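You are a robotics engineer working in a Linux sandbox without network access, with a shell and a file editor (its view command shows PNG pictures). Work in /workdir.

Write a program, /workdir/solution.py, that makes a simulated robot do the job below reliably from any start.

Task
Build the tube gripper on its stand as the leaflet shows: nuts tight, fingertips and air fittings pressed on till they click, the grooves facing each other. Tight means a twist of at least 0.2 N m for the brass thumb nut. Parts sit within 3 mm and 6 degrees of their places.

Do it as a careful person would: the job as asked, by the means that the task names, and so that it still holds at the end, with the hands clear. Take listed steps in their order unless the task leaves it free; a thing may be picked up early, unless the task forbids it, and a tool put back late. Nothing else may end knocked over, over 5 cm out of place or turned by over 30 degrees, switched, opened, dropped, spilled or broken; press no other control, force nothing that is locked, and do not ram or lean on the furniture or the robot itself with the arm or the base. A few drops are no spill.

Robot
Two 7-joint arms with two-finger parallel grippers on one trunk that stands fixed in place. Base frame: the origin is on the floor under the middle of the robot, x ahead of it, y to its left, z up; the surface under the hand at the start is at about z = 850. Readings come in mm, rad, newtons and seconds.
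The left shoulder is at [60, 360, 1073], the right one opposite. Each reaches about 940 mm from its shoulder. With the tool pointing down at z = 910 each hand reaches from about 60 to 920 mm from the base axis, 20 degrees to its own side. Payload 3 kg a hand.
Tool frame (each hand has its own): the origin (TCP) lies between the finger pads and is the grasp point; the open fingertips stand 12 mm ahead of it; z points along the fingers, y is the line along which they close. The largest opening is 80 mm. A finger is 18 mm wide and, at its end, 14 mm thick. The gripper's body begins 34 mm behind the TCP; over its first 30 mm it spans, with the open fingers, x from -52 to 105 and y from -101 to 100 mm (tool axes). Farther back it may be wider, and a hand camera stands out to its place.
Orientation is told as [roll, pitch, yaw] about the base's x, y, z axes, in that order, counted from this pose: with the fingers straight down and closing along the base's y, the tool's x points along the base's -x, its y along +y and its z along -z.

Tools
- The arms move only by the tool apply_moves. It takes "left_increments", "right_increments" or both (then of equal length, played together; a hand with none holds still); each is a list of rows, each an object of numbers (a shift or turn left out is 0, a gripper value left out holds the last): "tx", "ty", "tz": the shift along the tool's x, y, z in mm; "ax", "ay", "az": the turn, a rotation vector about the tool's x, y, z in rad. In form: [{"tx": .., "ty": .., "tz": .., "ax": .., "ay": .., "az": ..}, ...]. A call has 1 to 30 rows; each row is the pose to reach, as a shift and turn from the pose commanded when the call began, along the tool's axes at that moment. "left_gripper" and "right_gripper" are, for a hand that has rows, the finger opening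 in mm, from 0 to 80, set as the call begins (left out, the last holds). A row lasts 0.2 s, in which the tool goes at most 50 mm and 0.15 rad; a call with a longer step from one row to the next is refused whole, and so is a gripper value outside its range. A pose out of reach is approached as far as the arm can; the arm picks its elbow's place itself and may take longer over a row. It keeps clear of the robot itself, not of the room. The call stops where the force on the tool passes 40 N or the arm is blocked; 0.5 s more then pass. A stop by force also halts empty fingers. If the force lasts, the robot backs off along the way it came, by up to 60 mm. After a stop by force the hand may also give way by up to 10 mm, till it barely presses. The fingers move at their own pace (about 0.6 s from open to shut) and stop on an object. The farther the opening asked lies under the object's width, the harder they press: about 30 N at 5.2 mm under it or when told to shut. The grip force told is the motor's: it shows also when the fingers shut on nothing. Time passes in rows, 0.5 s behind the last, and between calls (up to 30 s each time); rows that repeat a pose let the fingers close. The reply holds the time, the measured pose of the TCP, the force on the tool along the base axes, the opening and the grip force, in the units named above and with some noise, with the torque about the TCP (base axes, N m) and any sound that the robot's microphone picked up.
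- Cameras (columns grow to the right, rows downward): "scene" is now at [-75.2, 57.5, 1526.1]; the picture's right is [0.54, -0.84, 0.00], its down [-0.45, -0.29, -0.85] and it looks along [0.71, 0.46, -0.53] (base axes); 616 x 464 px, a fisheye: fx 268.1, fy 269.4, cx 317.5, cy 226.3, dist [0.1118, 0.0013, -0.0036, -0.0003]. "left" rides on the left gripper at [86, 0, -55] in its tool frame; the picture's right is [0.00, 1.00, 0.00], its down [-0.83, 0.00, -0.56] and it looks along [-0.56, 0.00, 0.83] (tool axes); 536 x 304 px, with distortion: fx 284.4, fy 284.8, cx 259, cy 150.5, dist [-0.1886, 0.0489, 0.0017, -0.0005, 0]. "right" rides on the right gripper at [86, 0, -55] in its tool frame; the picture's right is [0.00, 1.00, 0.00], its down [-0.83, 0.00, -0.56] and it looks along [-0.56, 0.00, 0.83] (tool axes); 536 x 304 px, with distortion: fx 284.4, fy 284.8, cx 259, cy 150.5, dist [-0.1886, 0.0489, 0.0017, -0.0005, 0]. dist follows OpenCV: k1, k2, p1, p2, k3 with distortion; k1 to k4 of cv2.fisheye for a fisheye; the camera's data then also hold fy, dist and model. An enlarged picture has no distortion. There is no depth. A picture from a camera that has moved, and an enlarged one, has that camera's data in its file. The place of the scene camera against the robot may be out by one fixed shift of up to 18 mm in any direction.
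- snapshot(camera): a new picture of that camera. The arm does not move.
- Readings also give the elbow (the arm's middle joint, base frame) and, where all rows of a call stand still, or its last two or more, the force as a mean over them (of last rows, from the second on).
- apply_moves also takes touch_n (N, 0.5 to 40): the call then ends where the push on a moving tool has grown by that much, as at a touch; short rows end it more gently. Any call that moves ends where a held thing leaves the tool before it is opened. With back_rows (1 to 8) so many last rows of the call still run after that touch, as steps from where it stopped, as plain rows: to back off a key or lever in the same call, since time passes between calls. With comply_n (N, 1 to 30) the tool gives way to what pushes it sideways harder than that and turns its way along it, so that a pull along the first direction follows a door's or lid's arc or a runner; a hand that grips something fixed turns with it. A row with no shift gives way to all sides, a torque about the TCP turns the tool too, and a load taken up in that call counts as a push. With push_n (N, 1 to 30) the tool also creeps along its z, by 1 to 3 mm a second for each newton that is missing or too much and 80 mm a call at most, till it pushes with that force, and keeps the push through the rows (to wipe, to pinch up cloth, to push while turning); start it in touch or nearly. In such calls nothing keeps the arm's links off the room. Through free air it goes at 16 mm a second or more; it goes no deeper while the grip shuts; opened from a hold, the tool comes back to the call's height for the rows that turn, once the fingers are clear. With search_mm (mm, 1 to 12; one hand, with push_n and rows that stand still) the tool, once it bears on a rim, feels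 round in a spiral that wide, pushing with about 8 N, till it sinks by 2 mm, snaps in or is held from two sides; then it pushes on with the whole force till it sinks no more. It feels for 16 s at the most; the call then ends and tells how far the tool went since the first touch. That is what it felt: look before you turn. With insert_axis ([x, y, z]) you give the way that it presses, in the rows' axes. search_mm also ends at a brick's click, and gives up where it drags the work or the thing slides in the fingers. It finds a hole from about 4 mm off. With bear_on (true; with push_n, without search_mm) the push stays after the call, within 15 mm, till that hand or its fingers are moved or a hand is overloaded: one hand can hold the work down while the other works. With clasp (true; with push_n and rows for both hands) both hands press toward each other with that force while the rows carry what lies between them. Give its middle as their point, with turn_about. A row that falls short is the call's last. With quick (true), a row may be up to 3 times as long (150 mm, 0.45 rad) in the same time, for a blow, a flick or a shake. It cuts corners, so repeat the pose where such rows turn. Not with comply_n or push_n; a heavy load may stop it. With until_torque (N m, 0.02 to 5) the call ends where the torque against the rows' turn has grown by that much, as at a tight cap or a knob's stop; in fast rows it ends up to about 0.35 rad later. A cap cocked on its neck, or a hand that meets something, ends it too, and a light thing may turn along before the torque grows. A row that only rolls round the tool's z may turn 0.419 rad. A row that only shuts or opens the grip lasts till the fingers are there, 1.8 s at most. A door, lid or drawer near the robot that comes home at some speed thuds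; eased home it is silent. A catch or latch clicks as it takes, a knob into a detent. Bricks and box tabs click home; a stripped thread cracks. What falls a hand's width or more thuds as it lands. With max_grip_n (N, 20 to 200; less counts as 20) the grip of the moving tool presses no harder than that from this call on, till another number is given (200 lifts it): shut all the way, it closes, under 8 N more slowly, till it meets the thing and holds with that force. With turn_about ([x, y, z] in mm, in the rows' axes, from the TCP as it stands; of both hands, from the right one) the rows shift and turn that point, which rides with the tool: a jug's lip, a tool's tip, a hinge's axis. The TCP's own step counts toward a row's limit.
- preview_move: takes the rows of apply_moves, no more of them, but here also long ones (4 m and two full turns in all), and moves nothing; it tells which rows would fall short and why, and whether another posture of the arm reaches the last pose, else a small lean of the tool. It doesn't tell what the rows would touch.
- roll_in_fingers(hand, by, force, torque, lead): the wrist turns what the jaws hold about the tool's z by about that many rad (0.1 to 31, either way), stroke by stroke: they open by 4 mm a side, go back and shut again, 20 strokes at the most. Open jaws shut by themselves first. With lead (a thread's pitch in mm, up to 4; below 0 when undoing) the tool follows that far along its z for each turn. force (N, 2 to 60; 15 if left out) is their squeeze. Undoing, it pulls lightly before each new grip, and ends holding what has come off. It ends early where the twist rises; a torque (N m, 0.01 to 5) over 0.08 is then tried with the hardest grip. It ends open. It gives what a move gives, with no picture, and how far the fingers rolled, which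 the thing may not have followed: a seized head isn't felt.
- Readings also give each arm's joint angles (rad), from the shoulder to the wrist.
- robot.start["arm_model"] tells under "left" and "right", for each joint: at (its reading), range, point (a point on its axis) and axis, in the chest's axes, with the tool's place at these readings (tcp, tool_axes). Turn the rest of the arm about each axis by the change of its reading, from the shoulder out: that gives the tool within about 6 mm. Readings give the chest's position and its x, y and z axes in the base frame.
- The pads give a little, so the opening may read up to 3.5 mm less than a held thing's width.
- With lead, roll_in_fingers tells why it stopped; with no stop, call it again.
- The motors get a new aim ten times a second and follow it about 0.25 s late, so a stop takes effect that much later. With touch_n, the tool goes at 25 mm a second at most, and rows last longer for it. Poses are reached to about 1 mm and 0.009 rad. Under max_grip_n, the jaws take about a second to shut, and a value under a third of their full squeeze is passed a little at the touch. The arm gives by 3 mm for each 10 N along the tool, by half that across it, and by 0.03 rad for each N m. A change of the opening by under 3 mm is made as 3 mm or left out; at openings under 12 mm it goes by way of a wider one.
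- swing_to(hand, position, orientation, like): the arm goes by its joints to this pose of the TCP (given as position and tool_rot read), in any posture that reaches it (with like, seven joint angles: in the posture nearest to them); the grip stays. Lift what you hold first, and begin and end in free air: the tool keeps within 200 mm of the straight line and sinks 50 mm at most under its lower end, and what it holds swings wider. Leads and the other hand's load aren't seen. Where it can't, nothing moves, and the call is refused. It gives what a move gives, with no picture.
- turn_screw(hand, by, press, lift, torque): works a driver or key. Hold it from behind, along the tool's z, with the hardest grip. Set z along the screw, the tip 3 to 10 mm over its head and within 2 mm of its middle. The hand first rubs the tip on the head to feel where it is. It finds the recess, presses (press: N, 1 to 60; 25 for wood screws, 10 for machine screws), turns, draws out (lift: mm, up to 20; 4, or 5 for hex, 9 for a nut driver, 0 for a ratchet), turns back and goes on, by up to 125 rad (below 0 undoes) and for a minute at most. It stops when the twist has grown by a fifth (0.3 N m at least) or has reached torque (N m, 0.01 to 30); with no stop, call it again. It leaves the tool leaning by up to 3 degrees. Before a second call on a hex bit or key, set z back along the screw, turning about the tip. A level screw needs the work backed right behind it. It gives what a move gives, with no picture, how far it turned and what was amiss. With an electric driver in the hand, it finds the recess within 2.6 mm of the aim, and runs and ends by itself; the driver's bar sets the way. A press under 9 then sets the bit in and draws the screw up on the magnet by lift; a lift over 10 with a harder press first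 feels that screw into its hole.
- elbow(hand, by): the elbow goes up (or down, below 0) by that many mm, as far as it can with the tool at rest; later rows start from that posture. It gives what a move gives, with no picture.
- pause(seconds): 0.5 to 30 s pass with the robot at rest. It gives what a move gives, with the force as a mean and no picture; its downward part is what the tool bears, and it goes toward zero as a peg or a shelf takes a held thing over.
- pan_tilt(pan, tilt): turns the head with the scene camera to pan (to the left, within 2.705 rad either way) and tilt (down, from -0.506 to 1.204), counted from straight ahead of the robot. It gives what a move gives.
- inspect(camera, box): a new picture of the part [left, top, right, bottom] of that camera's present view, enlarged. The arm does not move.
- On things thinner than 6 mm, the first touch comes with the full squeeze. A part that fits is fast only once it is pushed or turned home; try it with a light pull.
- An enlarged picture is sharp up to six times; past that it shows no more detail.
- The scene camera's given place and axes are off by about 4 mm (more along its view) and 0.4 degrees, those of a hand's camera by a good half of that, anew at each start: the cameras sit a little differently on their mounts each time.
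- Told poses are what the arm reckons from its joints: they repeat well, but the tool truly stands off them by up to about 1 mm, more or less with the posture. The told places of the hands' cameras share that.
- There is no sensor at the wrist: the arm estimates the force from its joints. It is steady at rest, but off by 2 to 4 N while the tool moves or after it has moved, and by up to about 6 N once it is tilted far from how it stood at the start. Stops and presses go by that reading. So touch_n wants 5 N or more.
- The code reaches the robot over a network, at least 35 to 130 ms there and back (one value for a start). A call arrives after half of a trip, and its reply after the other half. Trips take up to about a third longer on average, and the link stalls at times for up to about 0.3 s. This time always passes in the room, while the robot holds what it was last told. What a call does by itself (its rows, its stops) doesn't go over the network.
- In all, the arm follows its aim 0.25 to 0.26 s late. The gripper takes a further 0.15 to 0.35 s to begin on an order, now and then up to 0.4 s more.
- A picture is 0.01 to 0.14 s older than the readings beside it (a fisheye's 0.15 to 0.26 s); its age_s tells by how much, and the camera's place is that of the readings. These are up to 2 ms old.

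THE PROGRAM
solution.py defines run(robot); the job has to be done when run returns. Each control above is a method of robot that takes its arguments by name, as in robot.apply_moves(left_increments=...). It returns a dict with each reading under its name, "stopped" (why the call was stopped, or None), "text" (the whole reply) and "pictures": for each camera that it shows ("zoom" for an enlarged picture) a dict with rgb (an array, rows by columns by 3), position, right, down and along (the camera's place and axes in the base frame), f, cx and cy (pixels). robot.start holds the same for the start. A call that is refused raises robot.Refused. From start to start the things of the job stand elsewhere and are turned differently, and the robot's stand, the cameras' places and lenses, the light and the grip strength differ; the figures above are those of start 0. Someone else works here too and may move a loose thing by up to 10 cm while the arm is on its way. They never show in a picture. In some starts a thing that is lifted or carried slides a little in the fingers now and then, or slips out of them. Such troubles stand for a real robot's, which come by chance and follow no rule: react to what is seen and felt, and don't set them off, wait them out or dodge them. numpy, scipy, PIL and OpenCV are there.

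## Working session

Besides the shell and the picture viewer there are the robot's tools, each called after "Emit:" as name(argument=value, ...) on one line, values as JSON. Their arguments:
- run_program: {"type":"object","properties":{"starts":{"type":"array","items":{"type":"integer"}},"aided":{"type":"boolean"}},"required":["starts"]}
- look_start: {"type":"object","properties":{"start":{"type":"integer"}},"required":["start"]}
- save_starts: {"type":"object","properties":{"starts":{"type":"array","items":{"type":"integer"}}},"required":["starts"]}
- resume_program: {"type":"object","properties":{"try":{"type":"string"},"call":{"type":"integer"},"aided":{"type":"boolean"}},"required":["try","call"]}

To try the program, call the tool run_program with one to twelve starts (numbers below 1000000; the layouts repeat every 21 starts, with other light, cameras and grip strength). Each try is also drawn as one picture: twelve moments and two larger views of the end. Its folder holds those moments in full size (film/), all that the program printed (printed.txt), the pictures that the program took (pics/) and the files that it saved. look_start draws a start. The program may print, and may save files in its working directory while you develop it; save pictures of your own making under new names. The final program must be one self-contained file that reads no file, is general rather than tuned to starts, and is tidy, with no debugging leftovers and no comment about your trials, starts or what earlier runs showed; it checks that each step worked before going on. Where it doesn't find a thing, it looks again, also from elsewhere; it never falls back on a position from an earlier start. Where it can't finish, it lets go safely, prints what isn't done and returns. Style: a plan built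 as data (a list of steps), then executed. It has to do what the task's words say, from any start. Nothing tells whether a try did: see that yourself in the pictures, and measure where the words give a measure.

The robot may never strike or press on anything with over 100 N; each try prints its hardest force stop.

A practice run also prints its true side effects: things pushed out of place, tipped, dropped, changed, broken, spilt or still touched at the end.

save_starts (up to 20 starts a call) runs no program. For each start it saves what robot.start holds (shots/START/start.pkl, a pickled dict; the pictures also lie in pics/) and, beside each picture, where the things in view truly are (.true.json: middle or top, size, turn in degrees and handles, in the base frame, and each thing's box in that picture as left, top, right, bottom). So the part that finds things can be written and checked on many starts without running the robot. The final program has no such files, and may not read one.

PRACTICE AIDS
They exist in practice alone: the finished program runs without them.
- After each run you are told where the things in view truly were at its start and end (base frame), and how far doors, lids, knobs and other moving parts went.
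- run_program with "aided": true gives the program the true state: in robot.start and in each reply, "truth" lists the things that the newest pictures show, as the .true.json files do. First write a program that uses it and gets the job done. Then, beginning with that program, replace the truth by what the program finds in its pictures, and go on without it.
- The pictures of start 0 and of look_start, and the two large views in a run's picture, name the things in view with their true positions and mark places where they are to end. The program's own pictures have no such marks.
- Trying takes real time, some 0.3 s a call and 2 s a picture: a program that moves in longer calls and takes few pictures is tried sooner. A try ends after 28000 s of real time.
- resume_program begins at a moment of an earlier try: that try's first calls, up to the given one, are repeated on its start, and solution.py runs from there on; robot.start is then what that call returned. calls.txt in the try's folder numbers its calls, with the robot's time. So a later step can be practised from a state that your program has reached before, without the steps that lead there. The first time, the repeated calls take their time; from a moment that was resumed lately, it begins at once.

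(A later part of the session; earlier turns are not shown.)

```bash
cd /workdir; cat src/80_job.py
```

```text
# ---------------------------------------------------------------- handling the parts

TOUCH = 7.0  # N
TWIST = 0.22  # N m
STROKE = 1.8  # rad by which the hand turns a nut between two grips


@dataclass(eq=False)
class Step:
    name: str
    kind: Kind
    place: np.ndarray  # in the stand's frame
    fix: str = ""  # "screw" or "press", if the part has to be made fast

    @property
    def seat(self):
        """Where the part is to be when the hand that brought it lets go."""
        return moved(self.place, (self.fix == "screw") * self.kind.proud * Z_AXIS)


class Job(Workplace):
    def do(self, step):
        self.bring(step)
        if step.fix == "screw":
            self.tighten(step)
        self.built = self.built.joined(step.kind.shape, step.place)
        self.map_ground()

    def bring(self, step):
        """Get a part to the step's seat, starting over whenever something turns out otherwise."""
        kind, hint = step.kind, None
        for _ in range(14):
            for pose in self.sightings(kind, hint):
                if self.seated(step, pose):
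                    return
                spots = self.terrain.free_spots(put(self.board, (-205, 0, 0)) * (1, 0, 1), kind.shape.radius)
                move = choose_move(self.arms, self.terrain, kind, pose, self.work @ step.place, islice(spots, 3))
                if move is not None:
                    break
                say('NO MOVE'); checkpoint(self, 'nomove', PLAN.index(step), pose)  # dev
            show_move(kind, move)  # dev
            try:
                hint = self.carry_out(step, move)
                if hint is None:
                    return
            except Astray as astray:
                say('ASTRAY', astray.args)  # dev
                hint = self.terrain.under(astray.args[0], kind.shape.radius / 2)
            if self.work_lost:
                self.find_work()
        raise Stuck(f"could not fit the {kind.name}")

    def carry_out(self, step, move):
        """Make the move, or put the part back if it cannot be made; gives where the part is, or None once it is on its seat."""
        kind = step.kind
        self.take(kind, move)
        try:
            if not move.final:
                return self.put_down(kind, move, move.target)
            if self.install(step, move):
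                return None
        except Stuck:
            if not move.arm.holding:
                raise
        say('PUT BACK')  # dev
        return self.put_down(kind, move, move.source)

    def seated(self, step, pose):
        """Whether a part at this pose is on the step's seat."""
        off, middle = inv(self.work @ step.seat) @ pose, step.kind.shape.middle
        turn = np.arccos(min(off[2, 2], 1)) if step.kind.round else norm(turn_of(off))
        return norm(put(off, middle) - middle) < 2.5 and turn < 0.08

    def take(self, kind, move):
        """Look at the part once more from just above it, and grip it."""
        arm, shape, pose = move.arm, kind.shape, move.source
        tool, middle = pose @ move.grasp, put(pose, shape.middle)
        over = unit(Z_AXIS - tool[2, 1] * tool[:3, 1]) * max(put(pose, shape.corners)[:, 2].max() - tool[2, 3] + 20, 20)
        self.travel(arm, moved(tool, over), jaws=move.width + SPARE)
        views = [self.look(arm, middle, shape.radius + 8)]
        guesses = nudged(shape, pose, 3 * np.eye(3)[:2])
        fit = best_fit(shape, guesses, views, slack=(2, 2, 0.05, 0.01, 0.01, 0.1), reaches=FINE)
        show('pregrasp', kind, fit, views, pose)  # dev
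        if not fit.sure:
            raise Astray(middle)
        tool = fit.pose @ move.grasp
        arm.settle(moved(tool, over))
        arm.follow([tool], 5, touch_n=TOUCH)
        miss = (inv(tool) @ arm.pose)[:3, 3]
        if norm(miss) < 2.5:
            arm.jaws(0)
        say('descent', arm.reading['stopped'], miss, 'gap', arm.gap, move.width)  # dev
        move.grasp = move.grasp @ frame(miss * (1, 0, 1))
        if not arm.holding or abs(arm.gap - move.width) > 4:
            raise Astray(self.let_go(kind, move))

    def check_grasp(self, kind, move):
        """Correct the grasp to how the camera shows the part in the hand now."""
        check_hold(move.arm)
        tool, shape = move.arm.pose, kind.shape
        pose = tool @ inv(move.grasp)
        views = [self.look(move.arm, put(pose, shape.middle), shape.radius + 5)]
        _, y, z = tool[:3, :3].T
        guesses = nudged(shape, pose, [2 * z, 4 * z], [0.15 * y])
        fit = best_fit(shape, guesses, views, slack=(0.6, 1, 0.8, 0.02, 0.08, 0.02), axes=tool[:3, :3], reaches=FINE[1:])
        show('in hand', kind, fit, views, pose)  # dev
        if fit.sure:
            move.grasp = inv(fit.pose) @ tool

    def put_down(self, kind, move, pose):
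        """Set the part down at that pose and let go; gives where its middle is."""
        self.travel(move.arm, moved(pose @ move.grasp, 15 * Z_AXIS), put(inv(move.grasp), kind.shape.corners))
        self.check_grasp(kind, move)
        move.arm.follow([pose @ move.grasp], 3, touch_n=TOUCH)
        return self.let_go(kind, move)

    def let_go(self, kind, move):
        """Open the hand and lift it clear; gives where the part's middle is."""
        arm = move.arm
        pose = arm.pose @ inv(move.grasp)
        arm.jaws(move.width + SPARE)
        arm.follow([moved(arm.pose, max(put(pose, kind.shape.corners)[:, 2].max() - arm.pose[2, 3] + 25, 25) * Z_AXIS)], 15)
        return put(pose, kind.shape.middle)

    def sight_work(self, view):
        """Correct the pose of the work from this view; tells whether it is about where it was."""
        guesses = nudged(self.built, self.work, 2 * np.eye(3)[:2])
        fit = best_fit(self.built, guesses, [view], slack=(2, 2, 0.05, 0.001, 0.001, 0.02), reaches=FINE[:-1])
        show('work', replace(STAND, shape=self.built), fit, [view], self.work)  # dev
        if fit.sure:
            self.work = fit.pose
            self.map_ground()
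        return fit.sure

    def install(self, step, move):
        """Set the held part on its seat and let go; tells whether it went in, and still holds it if not."""
        kind, arm, clicks = step.kind, move.arm, move.arm.clicks
        place = inv(self.work) @ move.target
        for _ in range(3):
            home = self.line_up(kind, move, place)
            if home is None:
                return False
            checkpoint(self, 'over', step, move, None, home)  # dev
            if self.lower(kind, arm, home):
                break
        else:
            return False
        if step.fix == "press":
            self.press(arm, clicks)
        middle = self.let_go(kind, move)
        if arm.clicks != clicks: self.shows_seated(step, arm)  # dev
        if arm.clicks == clicks and not self.shows_seated(step, arm):
            raise Astray(middle)
        return True

    def line_up(self, kind, move, place):
        """Sight the work past the held part and bring the part over its place; gives the hand's pose with the part home, if it can take it."""
        arm, shape, held = move.arm, kind.shape, inv(move.grasp)
        load, target = put(held, shape.corners), self.work @ place
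        aside = 0.8 * shape.radius * np.sign(put(held, shape.middle)[1] + 1e-3) * Y_AXIS
        beside = moved(target @ move.grasp @ frame(aside), (kind.entry + 10) * Z_AXIS)
        beside[2, 3] -= min(self.terrain.headroom(beside[None], move.width, ROOMY, load)[0], 0)
        self.travel(arm, beside, load)
        view = arm.look(put(target, kind.entry * Z_AXIS), max(45, shape.radius))
        view.blinds += shape.solids_at(arm.pose @ held)
        if not self.sight_work(view):
            self.work_lost = True
            return None
        arm.follow([moved(self.work @ place @ move.grasp, (arm.pose - target @ move.grasp)[2, 3] * Z_AXIS)], 15)
        self.check_grasp(kind, move)
        home = self.work @ place @ move.grasp
        say('room', self.terrain.headroom(home[None], move.width, 0)[0])  # dev
        if self.terrain.headroom(home[None], move.width, 0)[0] < -kind.proud - 3:
            return None
        arm.settle(moved(home, (kind.entry + 3) * Z_AXIS))
        return home

    def lower(self, kind, arm, home):
        """Lower the hand towards home, feeling round if the part rests on a rim; tells whether it went in."""
        def is_in():
            check_hold(arm)
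            return arm.pose[2, 3] - home[2, 3] < kind.proud + 2.5

        arm.follow([moved(home, -2 * Z_AXIS)], 2, touch_n=TOUCH)
        say('lower', arm.reading['stopped'], (arm.pose - home)[:3, 3], arm.reading[arm.side + '_wrist_force'])  # dev
        if not is_in():
            arm.rows([np.eye(4)] * 3, push_n=11, search_mm=4, insert_axis=(-arm.pose[2, :3]).tolist())
            say('search', (arm.pose - home)[:3, 3], arm.reading['text'].split(']')[-1].replace('\n', ' | ')[:250])  # dev
        return is_in()

    def press(self, arm, clicks):
        """Push the held part down, harder and harder, till there is one more click; then take the push off."""
        top, down, pushed = arm.pose[2, 3], -arm.pose[2, :3], 0.0
        while arm.clicks == clicks and pushed < 14 and not arm.rows([frame(2 * down)] * 3):
            pushed += 2
            say('push', pushed, top - arm.pose[2, 3], arm.reading[arm.side + '_wrist_force'], arm.reading.get('heard'))  # dev
        arm.rows([frame(-max(pushed - top + arm.pose[2, 3], 0) * down)] * 2)

    def shows_seated(self, step, arm):
        """Whether the arm's camera shows a part on the step's seat."""
        shape = step.kind.shape
        view = arm.look(put(self.work @ step.seat, shape.middle), max(45, shape.radius + 10))
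        pads, view.blinds = view.blinds, view.blinds + shape.solids_at(self.work @ step.seat)
        self.sight_work(view)
        view.blinds, seat = pads + self.built.solids_at(self.work), self.work @ step.seat
        fit = best_fit(shape, nudged(shape, seat, [2 * Z_AXIS, 4 * Z_AXIS]), [view], slack=(0.2, 0.2, 2, 0.03, 0.03, 0.03), reaches=FINE[1:])
        show('seat', step.kind, fit, [view], seat)  # dev
        return fit.sure and self.seated(step, fit.pose)

    def tighten(self, step):
        """Turn the nut down, in strokes that keep the hand clear of the finger, till it sinks no more and stands the twist."""
        shape, place = step.kind.shape, self.work @ step.place
        starts = place @ frame(20 * Z_AXIS) @ round_the_clock(2) @ spin(Y_AXIS, np.pi) @ spin(Z_AXIS, -STROKE / 2)
        sweep = spin(Z_AXIS, np.linspace(0, STROKE, 7))
        arm, start = min(product(self.arms, starts), key=lambda option: strain(option[0], option[1] @ sweep, self.terrain).max()
                         + 5 * (self.terrain.headroom(option[1] @ sweep, 25, TIGHT).min() < 0) + norm(option[0].pose - option[1]) / 200)
        self.travel(arm, moved(start, 25 * Z_AXIS), jaws=34)
        arm.follow([start], 4, touch_n=TOUCH)
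        pose = self.work @ step.seat
        for count in range(12):
            arm.settle(start)
            views = [arm.look(put(pose, shape.middle), 22)]
            fit = best_fit(shape, nudged(shape, pose, [1.5 * Z_AXIS]), views, slack=(0.02, 1, 2, 0.01, 0.01, 0.01), axes=start[:3, :3], reaches=FINE[1:])
            show('nut', step.kind, fit, views, pose)  # dev
            if not fit.sure:
                break
            sunk, pose = pose[2, 3] - fit.pose[2, 3], fit.pose
            down = count > 0 and sunk < 0.45 and pose[2, 3] - place[2, 3] < 2.5
            if down and any(self.stroke(arm, pace=0.1, until_torque=TWIST) for _ in range(4)):
                return arm.follow([moved(arm.pose, 30 * Z_AXIS)], 15)
            for _ in range(4):
                self.stroke(arm)
        arm.follow([moved(arm.pose, 30 * Z_AXIS)], 15)
        raise Stuck("could not tighten the thumb nut")

    def stroke(self, arm, **options):
        """Grip the nut, turn it, let go and turn back; tells whether the turn was stopped."""
        start = arm.pose
        arm.jaws(0)
        stopped = arm.roll(STROKE, **options)
        if options: say('proof', stopped, turn_of(inv(start) @ arm.pose)[2])  # dev
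        arm.jaws(34)
        arm.roll(turn_of(inv(arm.pose) @ start)[2])
        return stopped

    def clear_off(self):
        """Set down whatever a hand still holds, and bring both hands home."""
        for arm in self.arms:
            with suppress(Stuck, self.robot.Refused):
                if arm.holding:
                    arm.follow([moved(arm.pose, (TABLE - arm.pose[2, 3]) * Z_AXIS)], 5, touch_n=TOUCH)
                    arm.jaws(arm.gap + SPARE)
                self.park(arm)


def on_body(x, y, z, turn=0):
    """A place told in the body's frame, in the frame of the stand."""
    return frame((x, y - 3.5, z + 16.5), turn * Z_AXIS)


PLAN = [
    Step("body on the stand", BODY, on_body(0, 0, 0)),
    Step("right finger", FINGER_KIND, on_body(11, 16, 46.8)),
    Step("left finger", FINGER_KIND, on_body(-11, 16, 46.8, np.pi)),
    Step("right thumb nut", NUT, on_body(58, 16, 56), "screw"),
    Step("left thumb nut", NUT, on_body(-58, 16, 56), "screw"),
    Step("right fingertip", TIP, on_body(13.1, 16, 89), "press"),
    Step("left fingertip", TIP, on_body(-13.1, 16, 89, np.pi), "press"),
    Step("right air fitting", FITTING, on_body(18, -26, 9), "press"),
    Step("left air fitting", FITTING, on_body(-18, -26, 9), "press"),
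    Step("right jaw sensor", SENSOR, on_body(54, -26, 3)),
    Step("left jaw sensor", SENSOR, on_body(-54, -26, 3)),
]


def run(robot):
    robot = Counted(robot)  # dev
    job, left = Job(robot), list(PLAN)
    try:
        job.prepare()
        while left:
            checkpoint(job, 'step', len(PLAN) - len(left))  # dev
            say('=====', left[0].name)  # dev
            if len(PLAN) - len(left) in SKIP: left.pop(0); continue  # dev
            if len(left) <= 6: dev_do(job, left.pop(0)); continue  # dev
            job.do(left[0])
            left.pop(0)
    except (Stuck, robot.Refused) as trouble:
        print("Stopped:", trouble)
        checkpoint(job, 'stuck'); keep('stuck', job)  # dev
    job.clear_off()
    print("Not done: " + ", ".join(step.name for step in left) if left else "The gripper is built.")
```

```bash
cd /workdir; cat src/55_arm.py src/60_terrain.py src/64_planner.py
```

```text
# ---------------------------------------------------------------- one arm with its hand and camera

class Arm:
    def __init__(self, robot, side):
        start = robot.start
        self.robot, self.side, self.reading = robot, side, start
        self.chain = Chain(start["arm_model"][side], from_axes(*start["chest axes"], start["chest position"]))
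        self.lens = start["pictures"][side]
        self.offset, self.correction, self.clicks = np.zeros(3), np.eye(4), 0
        self.home = from_reading((420, np.sign(self.chain.shoulder[1]) * 470, 1200), (0, 0, 0))

    @property
    def pose(self):
        return from_reading(self.offset + self.reading[self.side + "_position"], self.reading[self.side + "_tool_rot"])

    @property
    def gap(self):
        return self.reading[self.side + "_finger_gap"]

    @property
    def joints(self):
        return np.array(self.reading[self.side + "_joint angles"])

    @property
    def holding(self):
        return self.gap > 4 and self.reading[self.side + "_grasp_force"] > 10

    def at(self, pose, within):
        """Whether the hand is within so many mm of the pose, and turned to match."""
        miss = inv(self.pose) @ pose
        return norm(miss[:3, 3]) < within and norm(turn_of(miss)) < within / 50

    def rows(self, steps, jaws=None, **options):
        """Play one call of steps, each a pose in the tool's present frame; tells why it was stopped, if it was."""
        rows = [dict(zip(("tx", "ty", "tz", "ax", "ay", "az"), [*step[:3, 3].tolist(), *turn_of(step).tolist()])) for step in steps]
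        if jaws is not None:
            options[self.side + "_gripper"] = float(np.clip(jaws, 0, 80))
        self.reading = self.robot.apply_moves(**{self.side + "_increments": rows}, **options)
        self.clicks += any(sound in str(self.reading.get("heard")) for sound in ("snap", "click"))
        return self.reading["stopped"]

    def follow(self, poses, stride=40, **options):
        """Go through the poses along straight lines, stride mm a row."""
        route = [self.pose]
        for pose in poses:
            step = inv(route[-1]) @ pose
            count = int(max(norm(step[:3, 3]) / stride, norm(turn_of(step)) / 0.13)) + 1
            route.extend(between(route[-1], pose, np.arange(1, count + 1) / count))
        route = np.array(route + route[-1:])
        for first in range(0, len(route) - 1, 22):
            stopped = self.rows(inv(route[first]) @ route[first + 1:first + 23], **options)
            if stopped:
                return stopped

    def settle(self, pose):
        """Go to a pose near by, and make up for what the arm falls short of it."""
        for _ in range(3):
            if self.follow([pose], 15) or self.at(pose, 0.3):
                break

    def jaws(self, gap):
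        self.rows([np.eye(4)] * 3, gap)

    def roll(self, angle, pace=0.38, **options):
        """Turn the hand about its own axis, by pace a row."""
        count = int(abs(angle) / pace) + 1
        return self.rows(spin(Z_AXIS, angle * np.arange(1, count + 1) / count), **options)

    def go_home(self):
        """Swing to the home pose by the joints, which also brings them back to their easiest posture."""
        like = self.chain.solve(self.home[None])[0][0]
        if np.abs(self.joints - like).max() > 0.4 or not self.at(self.home, 10):
            self.robot.swing_to(hand=self.side, position=self.home[:3, 3].tolist(), orientation=to_angles(self.home).tolist(), like=like.tolist())
            self.reading = self.robot.pause(seconds=0.5)
            say('swung', self.side, self.joints)  # dev

    def picture(self, middle, zoom):
        """An enlarged picture of the camera's view about that pixel."""
        size = np.array(self.lens["rgb"].shape[1::-1])
        half = size / 2 / np.clip(zoom, 1, 6)
        middle = np.clip(middle, half, size - half)
        box = np.concatenate([middle - half, middle + half]).round().astype(int).tolist()
        picture = self.robot.inspect(camera=self.side, box=box)["pictures"]["zoom"]
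        self.offset = self.offset + picture["position"] - put(self.pose, CAMERA[:3, 3])
        return View(picture, self.correction, pads_shape(self.gap).solids_at(self.pose))

    def look(self, point, radius):
        """An enlarged picture of what lies within radius of the point."""
        local = put(inv(self.pose @ CAMERA @ self.correction), point)
        flat = local[:2] / local[2]
        bend = 1 + self.lens["dist"][0] * (flat @ flat) + self.lens["dist"][1] * (flat @ flat) ** 2
        middle = self.lens["f"] * bend * flat + (self.lens["cx"], self.lens["cy"])
        return self.picture(middle, self.lens["rgb"].shape[0] / 2 / (self.lens["f"] * radius / local[2]))

    def calibrate(self):
        """Find how the camera sits on its mount from where it sees the hand's own pads; tells whether it saw them well."""
        self.correction = np.eye(4)
        self.jaws(80)
        views = [self.look(put(self.pose, (0, side * 45, 1)), 16) for side in (-1, 1)]
        for view in views:
            view.pose, view.blinds = CAMERA, ()
        pads = pads_shape(self.gap)
        guesses = [frame(CAMERA[:3, :3] @ (right, down, 0)) for right, down in product((-3, 0, 3), repeat=2)]
        fit = best_fit(pads, guesses, views, slack=(3, 3, 3, 0.003, 0.003, 0.003))
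        say('calibrate', fit.share)  # dev
        if fit.sure:
            self.correction = inv(fit.pose @ CAMERA) @ CAMERA
        return fit.sure
# ---------------------------------------------------------------- what is in the hand's way

def skin(boxes, spacing):
    """Points all over the faces of these boxes."""
    points = []
    for box in np.array(boxes, float):
        grid = np.array(list(product(*(np.linspace(low, high, int((high - low) / spacing) + 2) for low, high in box))))
        points.append(grid[(np.isclose(grid, box[:, 0]) | np.isclose(grid, box[:, 1])).any(1)])
    return np.vstack(points)


SPARE = 10.0  # by how much the jaws open wider than the part
FINGER = skin([((-9, 9), (0, 14 + SPARE / 2), (-6, 12)), ((-10.5, 10.5), (0, 25 + SPARE / 2), (-34, -15))], 6.5)
FINGERS = np.vstack([FINGER, FINGER * (1, -1, 1)])
SPREAD = np.repeat([Y_AXIS, -Y_AXIS], len(FINGER), 0) / 2
HAND = skin([((-19, 19), (-101, 101), (-60, -34)), ((-25, 25), (-101, 101), (-105, -62)), ((-52, -28), (-15, 15), (-83, -47)),
             ((76, 96), (-15, 15), (-84, -51)), ((96, 110), (-15, 15), (-84, -66)), ((30, 76), (-15, 15), (-100, -73)),
             ((-44, 44), (-44, 44), (-190, -110))], 19)
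NOTHING = np.zeros((0, 3))
TIGHT, ROOMY, WIDE = 1.5, 5.0, 20.0  # clearances in mm


class Terrain:
    """Heights over the bench: the known shapes are the ground, and seen points stand for everything else."""

    CELL, CORNER, SIZE = 1.5, np.array([200, -800]), np.array([600, 1200])

    def __init__(self):
        self.points, self.colours = NOTHING, NOTHING
        self.build([])

    def cells(self, points):
        cells = np.clip((points[..., :2] - self.CORNER) / self.CELL + 0.5, 0, self.SIZE - 1).astype(int)
        return cells[..., 0], cells[..., 1]

    def spread(self, heights, margin):
        size = 2 * round(margin / self.CELL) + 1
        return cv2.dilate(heights, cv2.getStructuringElement(cv2.MORPH_ELLIPSE if 3 < size < 20 else cv2.MORPH_RECT, (size, size)))

    def build(self, things):
        """Make the ground from pairs of shape and pose."""
        self.ground, self.maps = np.full(self.SIZE, TABLE, np.float32), {}
        pieces = [put(pose, piece) for shape, pose in things for piece in shape.pieces]
        for corners in sorted(pieces, key=lambda corners: corners[:, 2].max()):
            outline = cv2.convexHull(np.int32((corners[:, 1::-1] - self.CORNER[::-1]) / self.CELL * 16))
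            cv2.fillConvexPoly(self.ground, outline, float(corners[:, 2].max()), shift=4)

    def forget(self, which):
        self.points, self.colours, self.maps = self.points[~which], self.colours[~which], {}

    def add(self, points, colours):
        inside = ((points[:, :2] > self.CORNER) & (points[:, :2] < self.CORNER + self.CELL * self.SIZE)).all(1)
        self.points, self.colours, self.maps = np.vstack([self.points, points[inside]]), np.vstack([self.colours, colours[inside]]), {}

    def loose(self):
        """Which of the points are not on the ground."""
        return self.points[:, 2] > self.spread(self.ground, 4.5)[self.cells(self.points)] + 5

    def heights(self, margin=0):
        """The highest thing within the margin of each cell; gaps between seen edges count as filled."""
        if not self.maps:
            points = self.points[self.loose()]
            seen = np.full(self.SIZE, TABLE, np.float32)
            np.maximum.at(seen, self.cells(points), points[:, 2])
            tall = np.where(seen > TABLE + 66, seen, np.float32(TABLE))
            filled = [-self.spread(-self.spread(layer, gap), gap) for layer, gap in ((seen, 7), (tall, 30))]
            self.maps[0] = np.maximum(self.ground, self.spread(np.maximum(*filled), 1.5))
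        if margin not in self.maps:
            self.maps[margin] = self.spread(self.maps[0], margin)
        return self.maps[margin]

    def above(self, points, margin):
        """How far the lowest of each set of points is above all that lies within the margin."""
        return (points[..., 2] - self.heights(margin)[self.cells(points)]).min(-1, initial=np.inf)

    def headroom(self, tools, widths, margin, load=NOTHING):
        """How far the hand, open for parts of these widths, could sink from each pose and still keep the margin."""
        result = np.zeros(len(tools))
        for first in range(0, len(tools), 200):
            some = slice(first, first + 200)
            poses, fingers = tools[some], FINGERS + np.broadcast_to(widths, len(tools))[some, None, None] * SPREAD
            groups = (fingers, margin), (load, margin), (HAND, margin + 7)
            result[some] = np.min([self.above(put(poses, points), room) - room / 2 for points, room in groups], 0)
        return result

    def under(self, point, height):
        """The point at that height over the ground under this one."""
        return np.append(point[:2], self.ground[self.cells(point)] + height)

    def levels(self, spot, radius):
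        """The heights of the ground about the spot, the widest first."""
        heights, counts = np.unique(self.ground[self.cells(spot + np.vstack([circle(8) * radius, circle(8) * radius / 3]))], return_counts=True)
        return heights[np.argsort(-counts)[:3]]

    def candidates(self, kind, among):
        """Spots where some of those seen points have the colour and the height of that kind of part."""
        rise = self.points[:, 2] - self.ground[self.cells(self.points)]
        points = self.points[among & (rise > kind.heights[0]) & (rise < kind.heights[1]) & coloured(self.colours, kind.colour)]
        points = points[np.unique(np.round(points / 2.5), axis=0, return_index=True)[1]]
        spots, radius = [], kind.shape.radius
        while len(points):
            counts = cKDTree(points[:, :2]).query_ball_point(points[:, :2], radius, return_length=True)
            if counts.max() < radius / 6:
                break
            group = norm(points[:, :2] - points[counts.argmax(), :2], axis=1) <= radius
            spots.append(np.percentile(points[group], (3, 97), axis=0).mean(0))
            points = points[~group]
        return spots

    def free_spots(self, near, radius):
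        """Level places with room round them, the best first."""
        heights = self.heights()
        level = self.spread(heights, 1.5) + self.spread(-heights, 1.5) < 1
        room = cv2.distanceTransform(np.uint8(level & (heights < BOARD + 1)), cv2.DIST_L2, 5) * self.CELL
        spots = near + np.array(list(product(range(-30, 300, 10), range(-300, 301, 10), [0])))
        spots[:, 2], room = heights[self.cells(spots)], room[self.cells(spots)]
        cost = norm(spots[:, :2] - near[:2], axis=1) / 100 + np.maximum(radius + 50 - room, 0) / 8 + np.where(room > radius + 10, 0, np.inf)
        while np.isfinite(cost.min()):
            spot = spots[cost.argmin()]
            yield spot
            cost[norm(spots - spot, axis=1) < 110] = np.inf
# ---------------------------------------------------------------- choosing hands, grasps and ways

STEEPEST = 1.0  # the most that a hand ever leans, rad
REGRASP = 4.0  # the drawback of putting a part down on the way


@dataclass
class Move:
    """An arm takes the part at source with that grasp and width, and brings it to target: its place if final, else a rest."""
    arm: Arm
    source: np.ndarray
    grasp: np.ndarray
    width: float
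    target: np.ndarray
    final: bool


def strain(arm, tools, terrain):
    """How awkward each of these poses is for the arm: infinite if it is out of reach or the wrist has no room."""
    keys = np.round(np.hstack([tools[:, :3, 3] / 12, tools[:, :3, 1:3].reshape(-1, 6) * 14]))
    _, distinct, same = np.unique(keys, axis=0, return_index=True, return_inverse=True)
    angles, room = arm.chain.solve(tools[distinct])
    room = np.minimum(room, (np.minimum(angles - arm.chain.low, arm.chain.high - angles)[:, [3, 5, 6]] - (0.35, 0.35, 0.15)).min(1))
    possible = (room > 0.05) & (terrain.above(arm.chain.wrist(angles), 45) > 62)
    return np.where(possible, 5 * np.maximum(0.35 - room, 0) + 0.1 * np.abs(angles[:, 6]), np.inf)[same]


def hand_costs(arms, terrain, kind, poses, lean, skew):
    """The drawback of each arm holding the part at each pose with each grasp; lean and skew limit the slope of the hand and its jaws."""
    grasps, widths, _ = kind.grasps
    slant = np.arccos(np.clip(-poses[:, 2, :3] @ grasps[:, :3, 2].T, -1, 1))
    slope = np.abs(poses[:, 2, :3] @ grasps[:, :3, 1].T)
    pose, grasp = np.nonzero((slant < lean) & (slope < skew))
    free = terrain.headroom(poses[pose] @ grasps[grasp], widths[grasp], TIGHT) > 0
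    pose, grasp = pose[free], grasp[free]
    tools = poses[pose] @ grasps[grasp]
    cramped = np.clip(-terrain.headroom(tools, widths[grasp], ROOMY) / 4, 0, 1.5)
    costs = np.full((len(arms),) + slant.shape, np.inf, np.float32)
    for cost, arm in zip(costs, arms):
        if len(tools):
            cost[pose, grasp] = strain(arm, tools, terrain) + cramped + slant[pose, grasp] ** 2 + 3 * slope[pose, grasp]
    return costs


def rests_at(kind, spot):
    """The part's ways to rest on the spot: for each, the poses that look like it and the poses from which it settles into it."""
    for up in kind.rests:
        upright = kind.round and abs(up[2]) > 0.5
        tilts = frame(turn=[side * kind.tilt * axis for axis in np.eye(3) for side in (-1, 1) if abs(axis @ up) < 0.5])[:4 * (kind.tilt > 0)]
        for turn in round_the_clock(1 if upright else 8) @ with_up(up):
            turns = kind.alike(turn)[::2 if upright else 12]
            yield kind.resting(turns, spot), kind.resting((turns[:, None] @ tilts).reshape(-1, 4, 4), spot)


def choose_move(arms, terrain, kind, pose, place, spots):
    """The first move of the easiest way to bring the part to its place, by way of rests on one of the spots if need be."""
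    sources, places = kind.alike(pose), kind.alike(place)
    takes = hand_costs(arms, terrain, kind, sources, STEEPEST, 0.5)
    seats = hand_costs(arms, terrain, kind, moved(places, kind.proud * Z_AXIS), kind.lean, 0.05)
    own = kind.grasps[2]
    targets, onward = places, seats
    while (takes.min(1) + onward.min(1) + own).min() > (REGRASP + 2 if targets is places else 100):
        spot = next(spots, None)
        if spot is None:
            return None
        rests = list(rests_at(kind, spot))
        targets = np.concatenate([places] + [poses for rest in rests for poses in rest])
        state = np.concatenate([np.full(len(poses), index) for index, rest in enumerate(rests) for poses in rest])
        tilted = np.concatenate([np.full(len(poses), index == 1) for rest in rests for index, poses in enumerate(rest)])
        costs = hand_costs(arms, terrain, kind, targets[len(places):], STEEPEST, 0.05)
        onward = seats
        for _ in range(4):
            value = np.full(len(rests), np.inf)
            np.minimum.at(value, state[~tilted], (costs[:, ~tilted] + (onward.min(1) + own)[:, None]).min((0, 2)))
            onward = np.concatenate([seats, costs + np.float32(value[state] + REGRASP + 0.3 * tilted)[:, None]], 1)
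    total = takes.min(1) + onward.min(1) + own
    arm, grasp = np.unravel_index(total.argmin(), total.shape)
    target = onward[arm, :, grasp].argmin()
    return Move(arms[arm], sources[takes[arm, :, grasp].argmin()], kind.grasps[0][grasp], kind.grasps[1][grasp], targets[target], target < len(places))


def crossing(start, end, winding):
    """Poses from start to end, with the hand's lean and its turn about the vertical each changing evenly."""
    level = [tipped_to(pose, Z_AXIS, -Z_AXIS) for pose in (start, end)]
    leans = [turn_of(pose @ inv(flat)) for pose, flat in zip((start, end), level)]
    turn = turn_of(level[1] @ inv(level[0]))[2]
    turn -= winding * 2 * np.pi * np.sign(turn)
    count = int(max(norm(end[:3, 3] - start[:3, 3]) / 20, np.hypot(turn, norm(leans[1] - leans[0])) / 0.12)) + 2
    poses = frame(turn=np.linspace(*leans, count)) @ spin(Z_AXIS, np.linspace(0, turn, count)) @ level[0]
    poses[:, :3, 3] = np.linspace(start[:3, 3], end[:3, 3], count)
    return poses


def find_route(arm, terrain, start, end, load):
    """The poses by which the hand gets from above start to above end, clear of all things; None if the arm cannot follow them."""
    for winding in (0, 1):
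        poses = crossing(start, end, winding)
        lowest = put(poses, np.vstack([HAND, FINGERS, load]))[..., 2].min(1)
        room = np.minimum(terrain.headroom(poses, 80, WIDE, load), lowest - BOARD - 35)
        room = np.minimum(room, terrain.above(arm.chain.wrist(arm.chain.solve(poses)[0]), 45) - 70)
        poses[:, 2, 3] = np.linspace(*np.maximum(poses[[0, -1], 2, 3], (poses[:, 2, 3] - room).max()), len(poses))
        angles, room = arm.chain.solve(poses)
        if room.min() >= 0 and np.abs(np.diff(angles, axis=0)).max() < 0.6:
            return poses


def viewpoints(arm, terrain, spot, radius, distance, margin):
    """Two poses from which the arm's camera sees the spot from well apart; None if it has no such poses."""
    pitches = np.repeat((0.3, 0.1, -0.1, -0.35), 24)
    tools = np.tile(round_the_clock(24), (4, 1, 1)) @ spin(Y_AXIS, pitches) @ from_reading((0, 0, 0), (0, 0, 0))
    along = (tools @ CAMERA)[:, :3, 2]
    tools[:, :3, 3] = spot - distance * along - (tools @ CAMERA)[:, :3, 3]
    rays = spot - np.arange(1.2 * radius, distance, 4)[:, None] * along[:, None]
    cost = strain(arm, tools, terrain) + np.where(terrain.headroom(tools, 80, margin) > 0, 0, np.inf)
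    cost += 3 * (terrain.above(rays, ROOMY) < 0) + np.abs(pitches - 0.1)
    pairs = cost + 1.5 * cost[:, None] + 6 * np.maximum(0.9 - np.arccos(np.clip(along @ along.T, -1, 1)), 0)
    if pairs.min() < 14:
        return tools[list(np.unravel_index(pairs.argmin(), pairs.shape))]
```

```bash
cd /workdir; cat src/70_scout.py dev/hooks.py dev/log.sh dev/off.py dev/rs.py
```

```text
# ---------------------------------------------------------------- getting about and looking

class Stuck(Exception):
    """The job cannot go on."""


class Astray(Exception):
    """The part is not where it should be; the argument is where it was last."""


def check_hold(arm):
    if not arm.holding:
        raise Astray(arm.pose[:3, 3])


class Workplace:
    """The two arms and what they know of the bench; built is the stand with all that is on it, and work is its pose."""

    def __init__(self, robot):
        self.robot, self.terrain = robot, Terrain()
        self.arms = [Arm(robot, "left"), Arm(robot, "right")]
        self.board, self.work, self.built = None, None, STAND.shape
        self.scans, self.surveys, self.work_lost = [], 0, False

    def park(self, arm):
        if not arm.at(arm.home, 30):
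            self.cross(arm, arm.home)

    def travel(self, arm, target, load=NOTHING, jaws=None):
        """Bring the hand, with the load's points in it, down on the target, while the other arm keeps out of the way."""
        for other in self.arms:
            if other is not arm:
                self.park(other)
        self.cross(arm, target, load, jaws)

    def cross(self, arm, target, load=NOTHING, jaws=None):
        """Go to the target directly or, failing that, by way of the arm's home."""
        for stations in ([target], [arm.home, target]):
            if all(self.hop(arm, station, load, jaws) for station in stations):
                return
            say('by way of home')  # dev
        raise Stuck("found no clear way for the arm")

    def hop(self, arm, target, load, jaws):
        """Go up, across and down to the target; tells whether the hand got there."""
        route = find_route(arm, self.terrain, arm.pose, target, load)
        if route is None:
            return False
        for leg in (route[:1], route[1:], target[None]):
            stopped = None if len(leg) == 1 and arm.at(leg[0], 3) else arm.follow(leg, 25, jaws=jaws)
            if len(load):
                check_hold(arm)
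            if stopped or not arm.at(leg[-1], 8):
                say('HOP', stopped, (arm.pose - leg[-1])[:3, 3], turn_of(inv(arm.pose) @ leg[-1]), arm.joints, arm.chain.solve(leg[-1:])[0][0])  # dev
                return False
        if target is arm.home:
            with suppress(self.robot.Refused):
                arm.go_home()
        return True

    def map_ground(self):
        self.terrain.build([thing for thing in ((BOARD_SHAPE, self.board), (self.built, self.work)) if thing[1] is not None])

    def look(self, arm, point, radius):
        """A picture of a loose part, which the work may hide in places."""
        view = arm.look(point, radius)
        if self.work is not None:
            view.blinds += self.built.solids_at(self.work)
        return view

    def scan(self, arm, targets, base, lowest=0):
        """Map what is round each target (point, radius) from the hand's pose and two more, base mm off; gives each target's views."""
        post = arm.pose
        shots = [[arm.look(*target) for target in targets]]
        for way in (CAMERA[:3, 0], 0.8 * CAMERA[:3, 1]):
            arm.follow([post @ frame(base * way)])
            shots.append([arm.look(*target) for target in targets])
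        for views in zip(*shots):
            height = views[0].eye[2] - TABLE
            points, colours = cloud_of(views, 0.45 * height, 3 * height)
            self.terrain.add(points[points[:, 2] > lowest], colours[points[:, 2] > lowest])
        return list(zip(*shots))

    def rescan(self, arm, spot, radius, base):
        """Replace what is known of the low things round the spot."""
        old = len(self.terrain.points)
        views = self.scan(arm, [(spot, radius)], base)[0]
        points = self.terrain.points
        stale = (np.arange(len(points)) < old) & (points[:, 2] < TABLE + 80) & (norm(points[:, :2] - spot[:2], axis=1) < 1.5 * radius)
        stale[stale] = np.all([view.shows(points[stale]) for view in views], 0)
        self.terrain.forget(stale)
        self.scans.append(views)

    def prepare(self):
        for arm in self.arms:
            arm.go_home()
        for arm in self.arms:
            for turn in (0.5, -0.5, 0):
                if arm.calibrate():
                    break
                arm.follow([arm.home @ spin(Z_AXIS, turn)])
        self.board = self.spot_board()
        self.survey()
        self.find_work()

    def spot_board(self):
        """The kit's board, roughly, as the head's camera sees it."""
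        for pan in (0.15, -0.15, 0.45):
            self.robot.pan_tilt(pan=pan, tilt=0.66)
            view = View(self.robot.inspect(camera="scene", box=[188, 126, 448, 326])["pictures"]["zoom"])
            grey = np.median(view.image, axis=(0, 1))
            green = ndimage.binary_opening(coloured(view.image * grey.mean() / grey, "green"), iterations=2)
            labels = ndimage.label(ndimage.binary_dilation(green, iterations=14))[0] * green
            if green.any():
                patch = np.argwhere(labels == np.bincount(labels[green]).argmax())[:, ::-1]
                corners = cv2.boxPoints(cv2.minAreaRect(np.float32(view.on_level(patch, BOARD)[:, :2])))
                short, long = sorted(np.diff(corners[:3], axis=0), key=norm)
                say('board', corners.mean(0), norm(short), norm(long))  # dev
                if abs(norm(short) - 250) < 50 and abs(norm(long) - 620) < 60:
                    across = long * np.sign(long[1])
                    return frame((*corners.mean(0), BOARD), (heading(across) - np.pi / 2) * Z_AXIS)
        raise Stuck("did not find the kit's board")

    def survey(self):
        """Map the whole bench round the board, each time from somewhat other places."""
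        self.terrain.forget(np.ones(len(self.terrain.points), bool))
        views, aside = [], (0, 70, -70)[self.surveys % 3]
        self.surveys += 1
        for y, x, slant in ((520, -350, -0.3), (170, -350, -0.3), (110, -200, 0.1), (320, -200, 0.1),
                            (-520, -350, -0.3), (-170, -350, -0.3), (-110, -200, 0.1), (-320, -200, 0.1)):
            arm, post = self.arms[int(y < 0)], from_reading((0, 0, 0), (0, slant, 0))
            post[:3, 3] = put(self.board, (x, y + aside, 345)) - put(post, CAMERA[:3, 3])
            while strain(arm, post[None], self.terrain)[0] > 1 and post[0, 3] > 350:
                post[:3, 3] += 20 * unit(arm.home[:3, 3] - post[:3, 3])
            self.travel(arm, post, jaws=80)
            if slant < 0:
                self.scan(arm, [(put(self.board, (0, y, 0)), 500)], 60, TABLE + 45)
            else:
                targets = [(put(self.board, (x, y, 0)), radius) for x, radius in ((-130, 115), (90, 150))]
                views += [some[0] for some in self.scan(arm, targets, 60)]
        self.scans = [views]
        self.board = refine(BOARD_SHAPE, self.board, views, (20, 20, 0.01, 1e-4, 1e-4, 0.1), (25, 18, 12, 8, 5, 3, 2, 1.5))
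        self.map_ground()
        say('survey', self.board[:3, 3], np.degrees(heading(self.board[:3, 0])), evidence(BOARD_SHAPE, self.board, views)[0], len(self.terrain.points))  # dev
        keep('terrain', self)  # dev

    def points_on(self, shape, pose, within):
        """Which of the seen points lie on the shape at that pose."""
        near = norm(self.terrain.points - put(pose, shape.middle), axis=1) < shape.radius + within
        near[near] = depth_in(put(inv(pose), self.terrain.points[near]), shape.solids) > -within
        return near

    def likely_spots(self, kind, near):
        """Where the latest pictures seem to show a part of that kind, with the merit of each; the likeliest, and nearest to near, first."""
        ranked, radius, points, loose = [], kind.shape.radius, self.terrain.points, self.terrain.loose()
        for spot in self.terrain.candidates(kind, (np.abs(put(inv(self.board), points)[:, :2]) < (360, 540)).all(1)):
            ring = spot + 0.6 * radius * circle(4)
            scans = [[view for view in views if view.shows(ring).sum() > 2] for views in self.scans]
            if any(scans):
                views = [views for views in scans if views][-1][:3]
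                fit = kind.recognise(views, spot, 0.7 * radius + 3, self.terrain.levels(spot, radius)[:1], False)
                middle = put(fit.pose, kind.shape.middle)
                about = loose & (norm(points[:, :2] - middle[:2], axis=1) < 1.3 * radius)
                alone = (self.points_on(kind.shape, fit.pose, 6)[about].sum() + 1) / (about.sum() + 1)
                ranked.append((fit.share * min(1, fit.colour / 0.5) * (0.4 + 0.6 * alone), middle))
        ranked.sort(key=lambda entry: -entry[0] - 0.25 * (near is not None and norm(entry[1] - near) < 150))
        say('likely', kind.name, [(round(float(m), 2), p[:2].round().tolist()) for m, p in ranked[:4]])  # dev
        return ranked

    def approach(self, spot, radius, distance, margin):
        """Bring the nearest arm that can see the spot to its first viewpoint; gives that arm and its second viewpoint, or None."""
        for arm in sorted(self.arms, key=lambda arm: norm(arm.chain.shoulder - spot)):
            posts = viewpoints(arm, self.terrain, spot, radius, distance, margin)
            if posts is not None:
                self.travel(arm, posts[0], jaws=80)
                return arm, posts[1]
        say('no viewpoints', spot)  # dev
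        return None, None

    def examine(self, kind, spot):
        """Look closely at the spot from two sides and map it anew; the pose of the part of that kind there, or None."""
        shape, span = kind.shape, 0.3 * kind.shape.radius + 10
        arm, other_side = self.approach(spot, shape.radius, 175 + 1.3 * shape.radius, WIDE)
        if arm is None:
            return None
        views = [self.look(arm, spot, shape.radius + span)]
        self.rescan(arm, spot, shape.radius + 60, 25)
        self.travel(arm, other_side)
        views.append(self.look(arm, spot, shape.radius + span))
        floors = self.terrain.levels(spot, shape.radius)
        fit = kind.recognise(views, spot, span, floors, True)
        show('examine ' + arm.side, kind, fit, views)  # dev
        built_in = self.work is not None and depth_in(put(inv(self.work) @ fit.pose, shape.middle), self.built.solids) > -3
        if not fit.sure or built_in:
            return None
        self.terrain.forget(self.points_on(shape, fit.pose, 6))
        drop = min(floors - put(fit.pose, shape.corners)[:, 2].min(), key=abs)
        return moved(fit.pose, drop * (abs(drop) < 3.5) * Z_AXIS)

    def sightings(self, kind, hint):
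        """Poses of loose parts of that kind: sought at the hint, then wherever pictures suggest one, then after a new survey."""
        for attempt, least in enumerate((0.35, 0.25, 0.15)):
            if attempt:
                self.survey()
            tried = []
            while len(tried) < 5:
                if hint is None or tried or attempt:
                    spots = [spot for merit, spot in self.likely_spots(kind, hint) if merit > least]
                    spots = [spot for spot in spots if all(norm(spot - other) > 8 for other in tried)]
                    if not spots:
                        break
                    hint = spots[0]
                tried.append(hint)
                pose = self.examine(kind, hint)
                if pose is not None:
                    yield pose
                elif not attempt:
                    arm = self.approach(hint, kind.shape.radius, 340, 45)[0]
                    if arm is not None:
                        self.rescan(arm, hint, 150, 45)
        raise Stuck(f"found no {kind.name} that a hand could take")

    def find_work(self):
        """Find the stand, with all that is on it."""
        hint = put(self.board if self.work is None else self.work, self.built.middle * (0, 0, 1))
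        self.work, self.work_lost = None, False
        self.map_ground()
        pose = next(self.sightings(replace(STAND, shape=self.built), hint))
        self.work = frame((*pose[:2, 3], BOARD), heading(pose[:2, 0]) * Z_AXIS)
        self.map_ground()
# development hooks, appended to the program in development builds only
import pickle, time, os, sys, resource
np.set_printoptions(precision=2, suppress=True, linewidth=200)
cv2.setNumThreads(1)
DEV = dict(calls=0, time=0.0, truth={}, shots=0, t0=time.process_time())
SKIP = ()
LOG = sys.stdout if os.getcwd() == '/workdir' and 'OFFLINE' in globals() else open('log.txt', 'w')
class Counted:
    def __init__(self, robot): self.real, self.start, self.Refused = robot, robot.start, robot.Refused
    def __getattr__(self, name):
        if name.startswith('__') or name == 'real': raise AttributeError(name)
        def call(**k):
            DEV['calls'] += 1
            r = getattr(self.real, name)(**k)
            DEV['time'] = r.get('time', DEV['time'])
            if r.get('truth'): DEV['truth'] = r['truth']
            for line in r.get('text', '').split('\n'):
                if line.startswith(('sound', 'heard', 'microphone')): say('SOUND', line, repr(r.get('heard')))
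            return r
        return call
    def __reduce__(self): return (type(None), ())
def say(*a):
    print('%4d %5.0fs' % (DEV['calls'], DEV['time']), *[round(float(x), 2) if isinstance(x, (float, np.floating)) else x for x in a], flush=True, file=LOG)
def overlay(shape, pose, v, size=300):
    P, _, sh = shape.outline(put(inv(pose), v.eye)); P = put(pose, P[sh]); u = v.pixels(P[v.shows(P)])
    im = np.clip(v.image, 0, 255).astype(np.uint8).copy()
    for a in u: cv2.circle(im, tuple(np.round(a * 16).astype(int).tolist()), 12, (255, 0, 255), -1, cv2.LINE_AA, 4)
    return np.ascontiguousarray(im[:304, :536][::-1, ::-1])
def show(what, kind, fit, views, prior=None):
    mid = put(fit.pose, kind.shape.middle)
    txt = '%s %s share %.2f score %.0f col %.2f at %s up %s low %.1f' % (what, kind.name, fit.share, fit.score, fit.colour, mid.round(1), fit.pose[2, :3], put(fit.pose, kind.shape.corners)[:, 2].min())
    if prior is not None: txt += ' d %s %s deg' % (mid - put(prior, kind.shape.middle), np.degrees(turn_of(fit.pose @ inv(prior))).round(1))
    say(txt + ('' if fit.sure else ' UNSURE'))
    os.makedirs('fits', exist_ok=True)
    ims = [cv2.copyMakeBorder(i, 0, 304 - i.shape[0], 0, 536 - i.shape[1], 0) for i in (overlay(kind.shape, fit.pose, v) for v in views)]
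    im = np.hstack(ims); cv2.putText(im, '%d %s %.2f' % (DEV['calls'], what, fit.share), (4, 16), 0, .55, (255, 255, 0), 1)
    cv2.imwrite('fits/%04d_%s.jpg' % (DEV['calls'], what.split()[0]), im[..., ::-1])
    if KEEP_VIEWS:
        small = [(v.pose, v.focal, v.centre, v.image, v.blinds) for v in views]
        pickle.dump((what, kind.name, fit.pose, prior, small, kind.shape if kind.name == STAND.name else None), open('fits/%04d_%s.pkl' % (DEV['calls'], what.split()[0]), 'wb'), protocol=4) if kind.name != STAND.name else None
KEEP_VIEWS = True
def show_move(kind, move):
    a, b = move.source @ move.grasp, move.target @ move.grasp
    ang = lambda T: np.degrees([np.arccos(min(1, -T[2, 2])) * np.sign(T[2, 0] + 1e-6), heading(-T[:3, 0])]).round()
    say('move', move.arm.side, 'final' if move.final else 'rest', 'width', move.width, 'tcp in part', move.grasp[:3, 3].round(1), 'pick', ang(a), 'put', ang(b), 'to', move.target[:3, 3].round(), 'up', move.target[2, :3],
        'cpu %.0f mem %d' % (time.process_time() - DEV['t0'], resource.getrusage(0).ru_maxrss / 1024))
def keep(name, job):
    H = job.terrain.heights(); im = cv2.applyColorMap(np.clip((H - 850) * 1.5, 0, 255).astype(np.uint8), cv2.COLORMAP_TURBO)[::-1, ::-1]
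    cv2.imwrite('%s_%04d.png' % (name, DEV['calls']), im)
def state_of(job):
    return dict(board=job.board, work=job.work, built=vars(job.built), surveys=job.surveys, points=job.terrain.points.astype(np.float32), colours=job.terrain.colours.astype(np.float32),
                scans=[[(v.pose, v.focal, v.centre, v.image, v.blinds) for v in vs] for vs in job.scans[:1] + job.scans[1:][-1:]],
                arms=[dict(chain=vars(a.chain), lens=a.lens, offset=a.offset, correction=a.correction, home=a.home, side=a.side, reading={k: v for k, v in a.reading.items() if k != 'pictures'}) for a in job.arms])
def view_from(t):
    v = View.__new__(View); v.pose, v.focal, v.centre, im, v.blinds = t; v.image = im; v.size = np.array(im.shape[1::-1]); return v
def job_from(S, robot):
    job = Job.__new__(Job); job.robot = robot; job.terrain = Terrain(); job.terrain.add(S['points'], S['colours'])
    job.board, job.work, job.surveys = S['board'], S['work'], S['surveys']; job.built = Shape(1); vars(job.built).update(S['built'])
    job.work_lost = False; job.scans = [[view_from(t) for t in vs] for vs in S['scans']]; job.arms = []
    for A in S['arms']:
        a = Arm.__new__(Arm); vars(a).update(A); a.clicks = 0; a.chain = Chain.__new__(Chain); vars(a.chain).update(A['chain']); a.robot = robot; job.arms.append(a)
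    job.map_ground(); return job
def checkpoint(job, what, *a):
    if not CHECKPOINTS: return
    if what == 'over':
        step, move, held, home = a
        a = (PLAN.index(step), dict(vars(move), arm=job.arms.index(move.arm)), held, home)
    os.makedirs('state', exist_ok=True)
    pickle.dump((what, a, state_of(job)), open('state/%04d_%s.pkl' % (DEV['calls'], what), 'wb'))
CHECKPOINTS = True
def dev_do(job, step):
    try: job.do(step)
    except Stuck as e:
        say('FAILED', step.name, e); print('FAILED', step.name, e); checkpoint(job, 'stuck'); job.clear_off()
#!/bin/bash
# log.sh folder [pattern]
sed -E 's/stopped in row [0-9]+ \((left|right) hand\): the force on the tool changed by as much as was asked; the commanded pose now lies on the row.s line, as far along as the tool got/TOUCH/; s/; the commanded pose is now the measured one//; s/ +/ /g; s/service stand //; s/col 1.00 //; s/share //; s/\[ /[/g' /workdir/runs/$1/log.txt /workdir/runs/$1/printed.txt | grep -E "${2:-.}" | cut -c1-${W:-170}
import sys, pickle, numpy as np
OFFLINE = True
exec(compile(open('/workdir/solution.py').read(), 'solution.py', 'exec'))
def load(path):
    what, a, S = pickle.load(open('/workdir/runs/' + path, 'rb'))
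    return job_from(S, None), a
def resume(robot, path):
    robot = Counted(robot)
    what, a, S = pickle.load(open(path, 'rb'))
    DEV['calls'] = int(os.path.basename(path)[:4])
    job = job_from(S, robot)
    for arm in job.arms: arm.reading = robot.start
    if what == 'over':
        i, m, held, home = a
        m['arm'] = job.arms[m['arm']]
        return robot, job, PLAN[i], Move(**m), held, home
    return robot, job, a
def brief(r):
    return ' | '.join(l for l in r['text'].split('\n') if not any(k in l for k in ('joint angles', 'elbow', 'chest', 'head pan', 'left_' if SIDE == 'right' else 'right_')))
SIDE = 'right'
```

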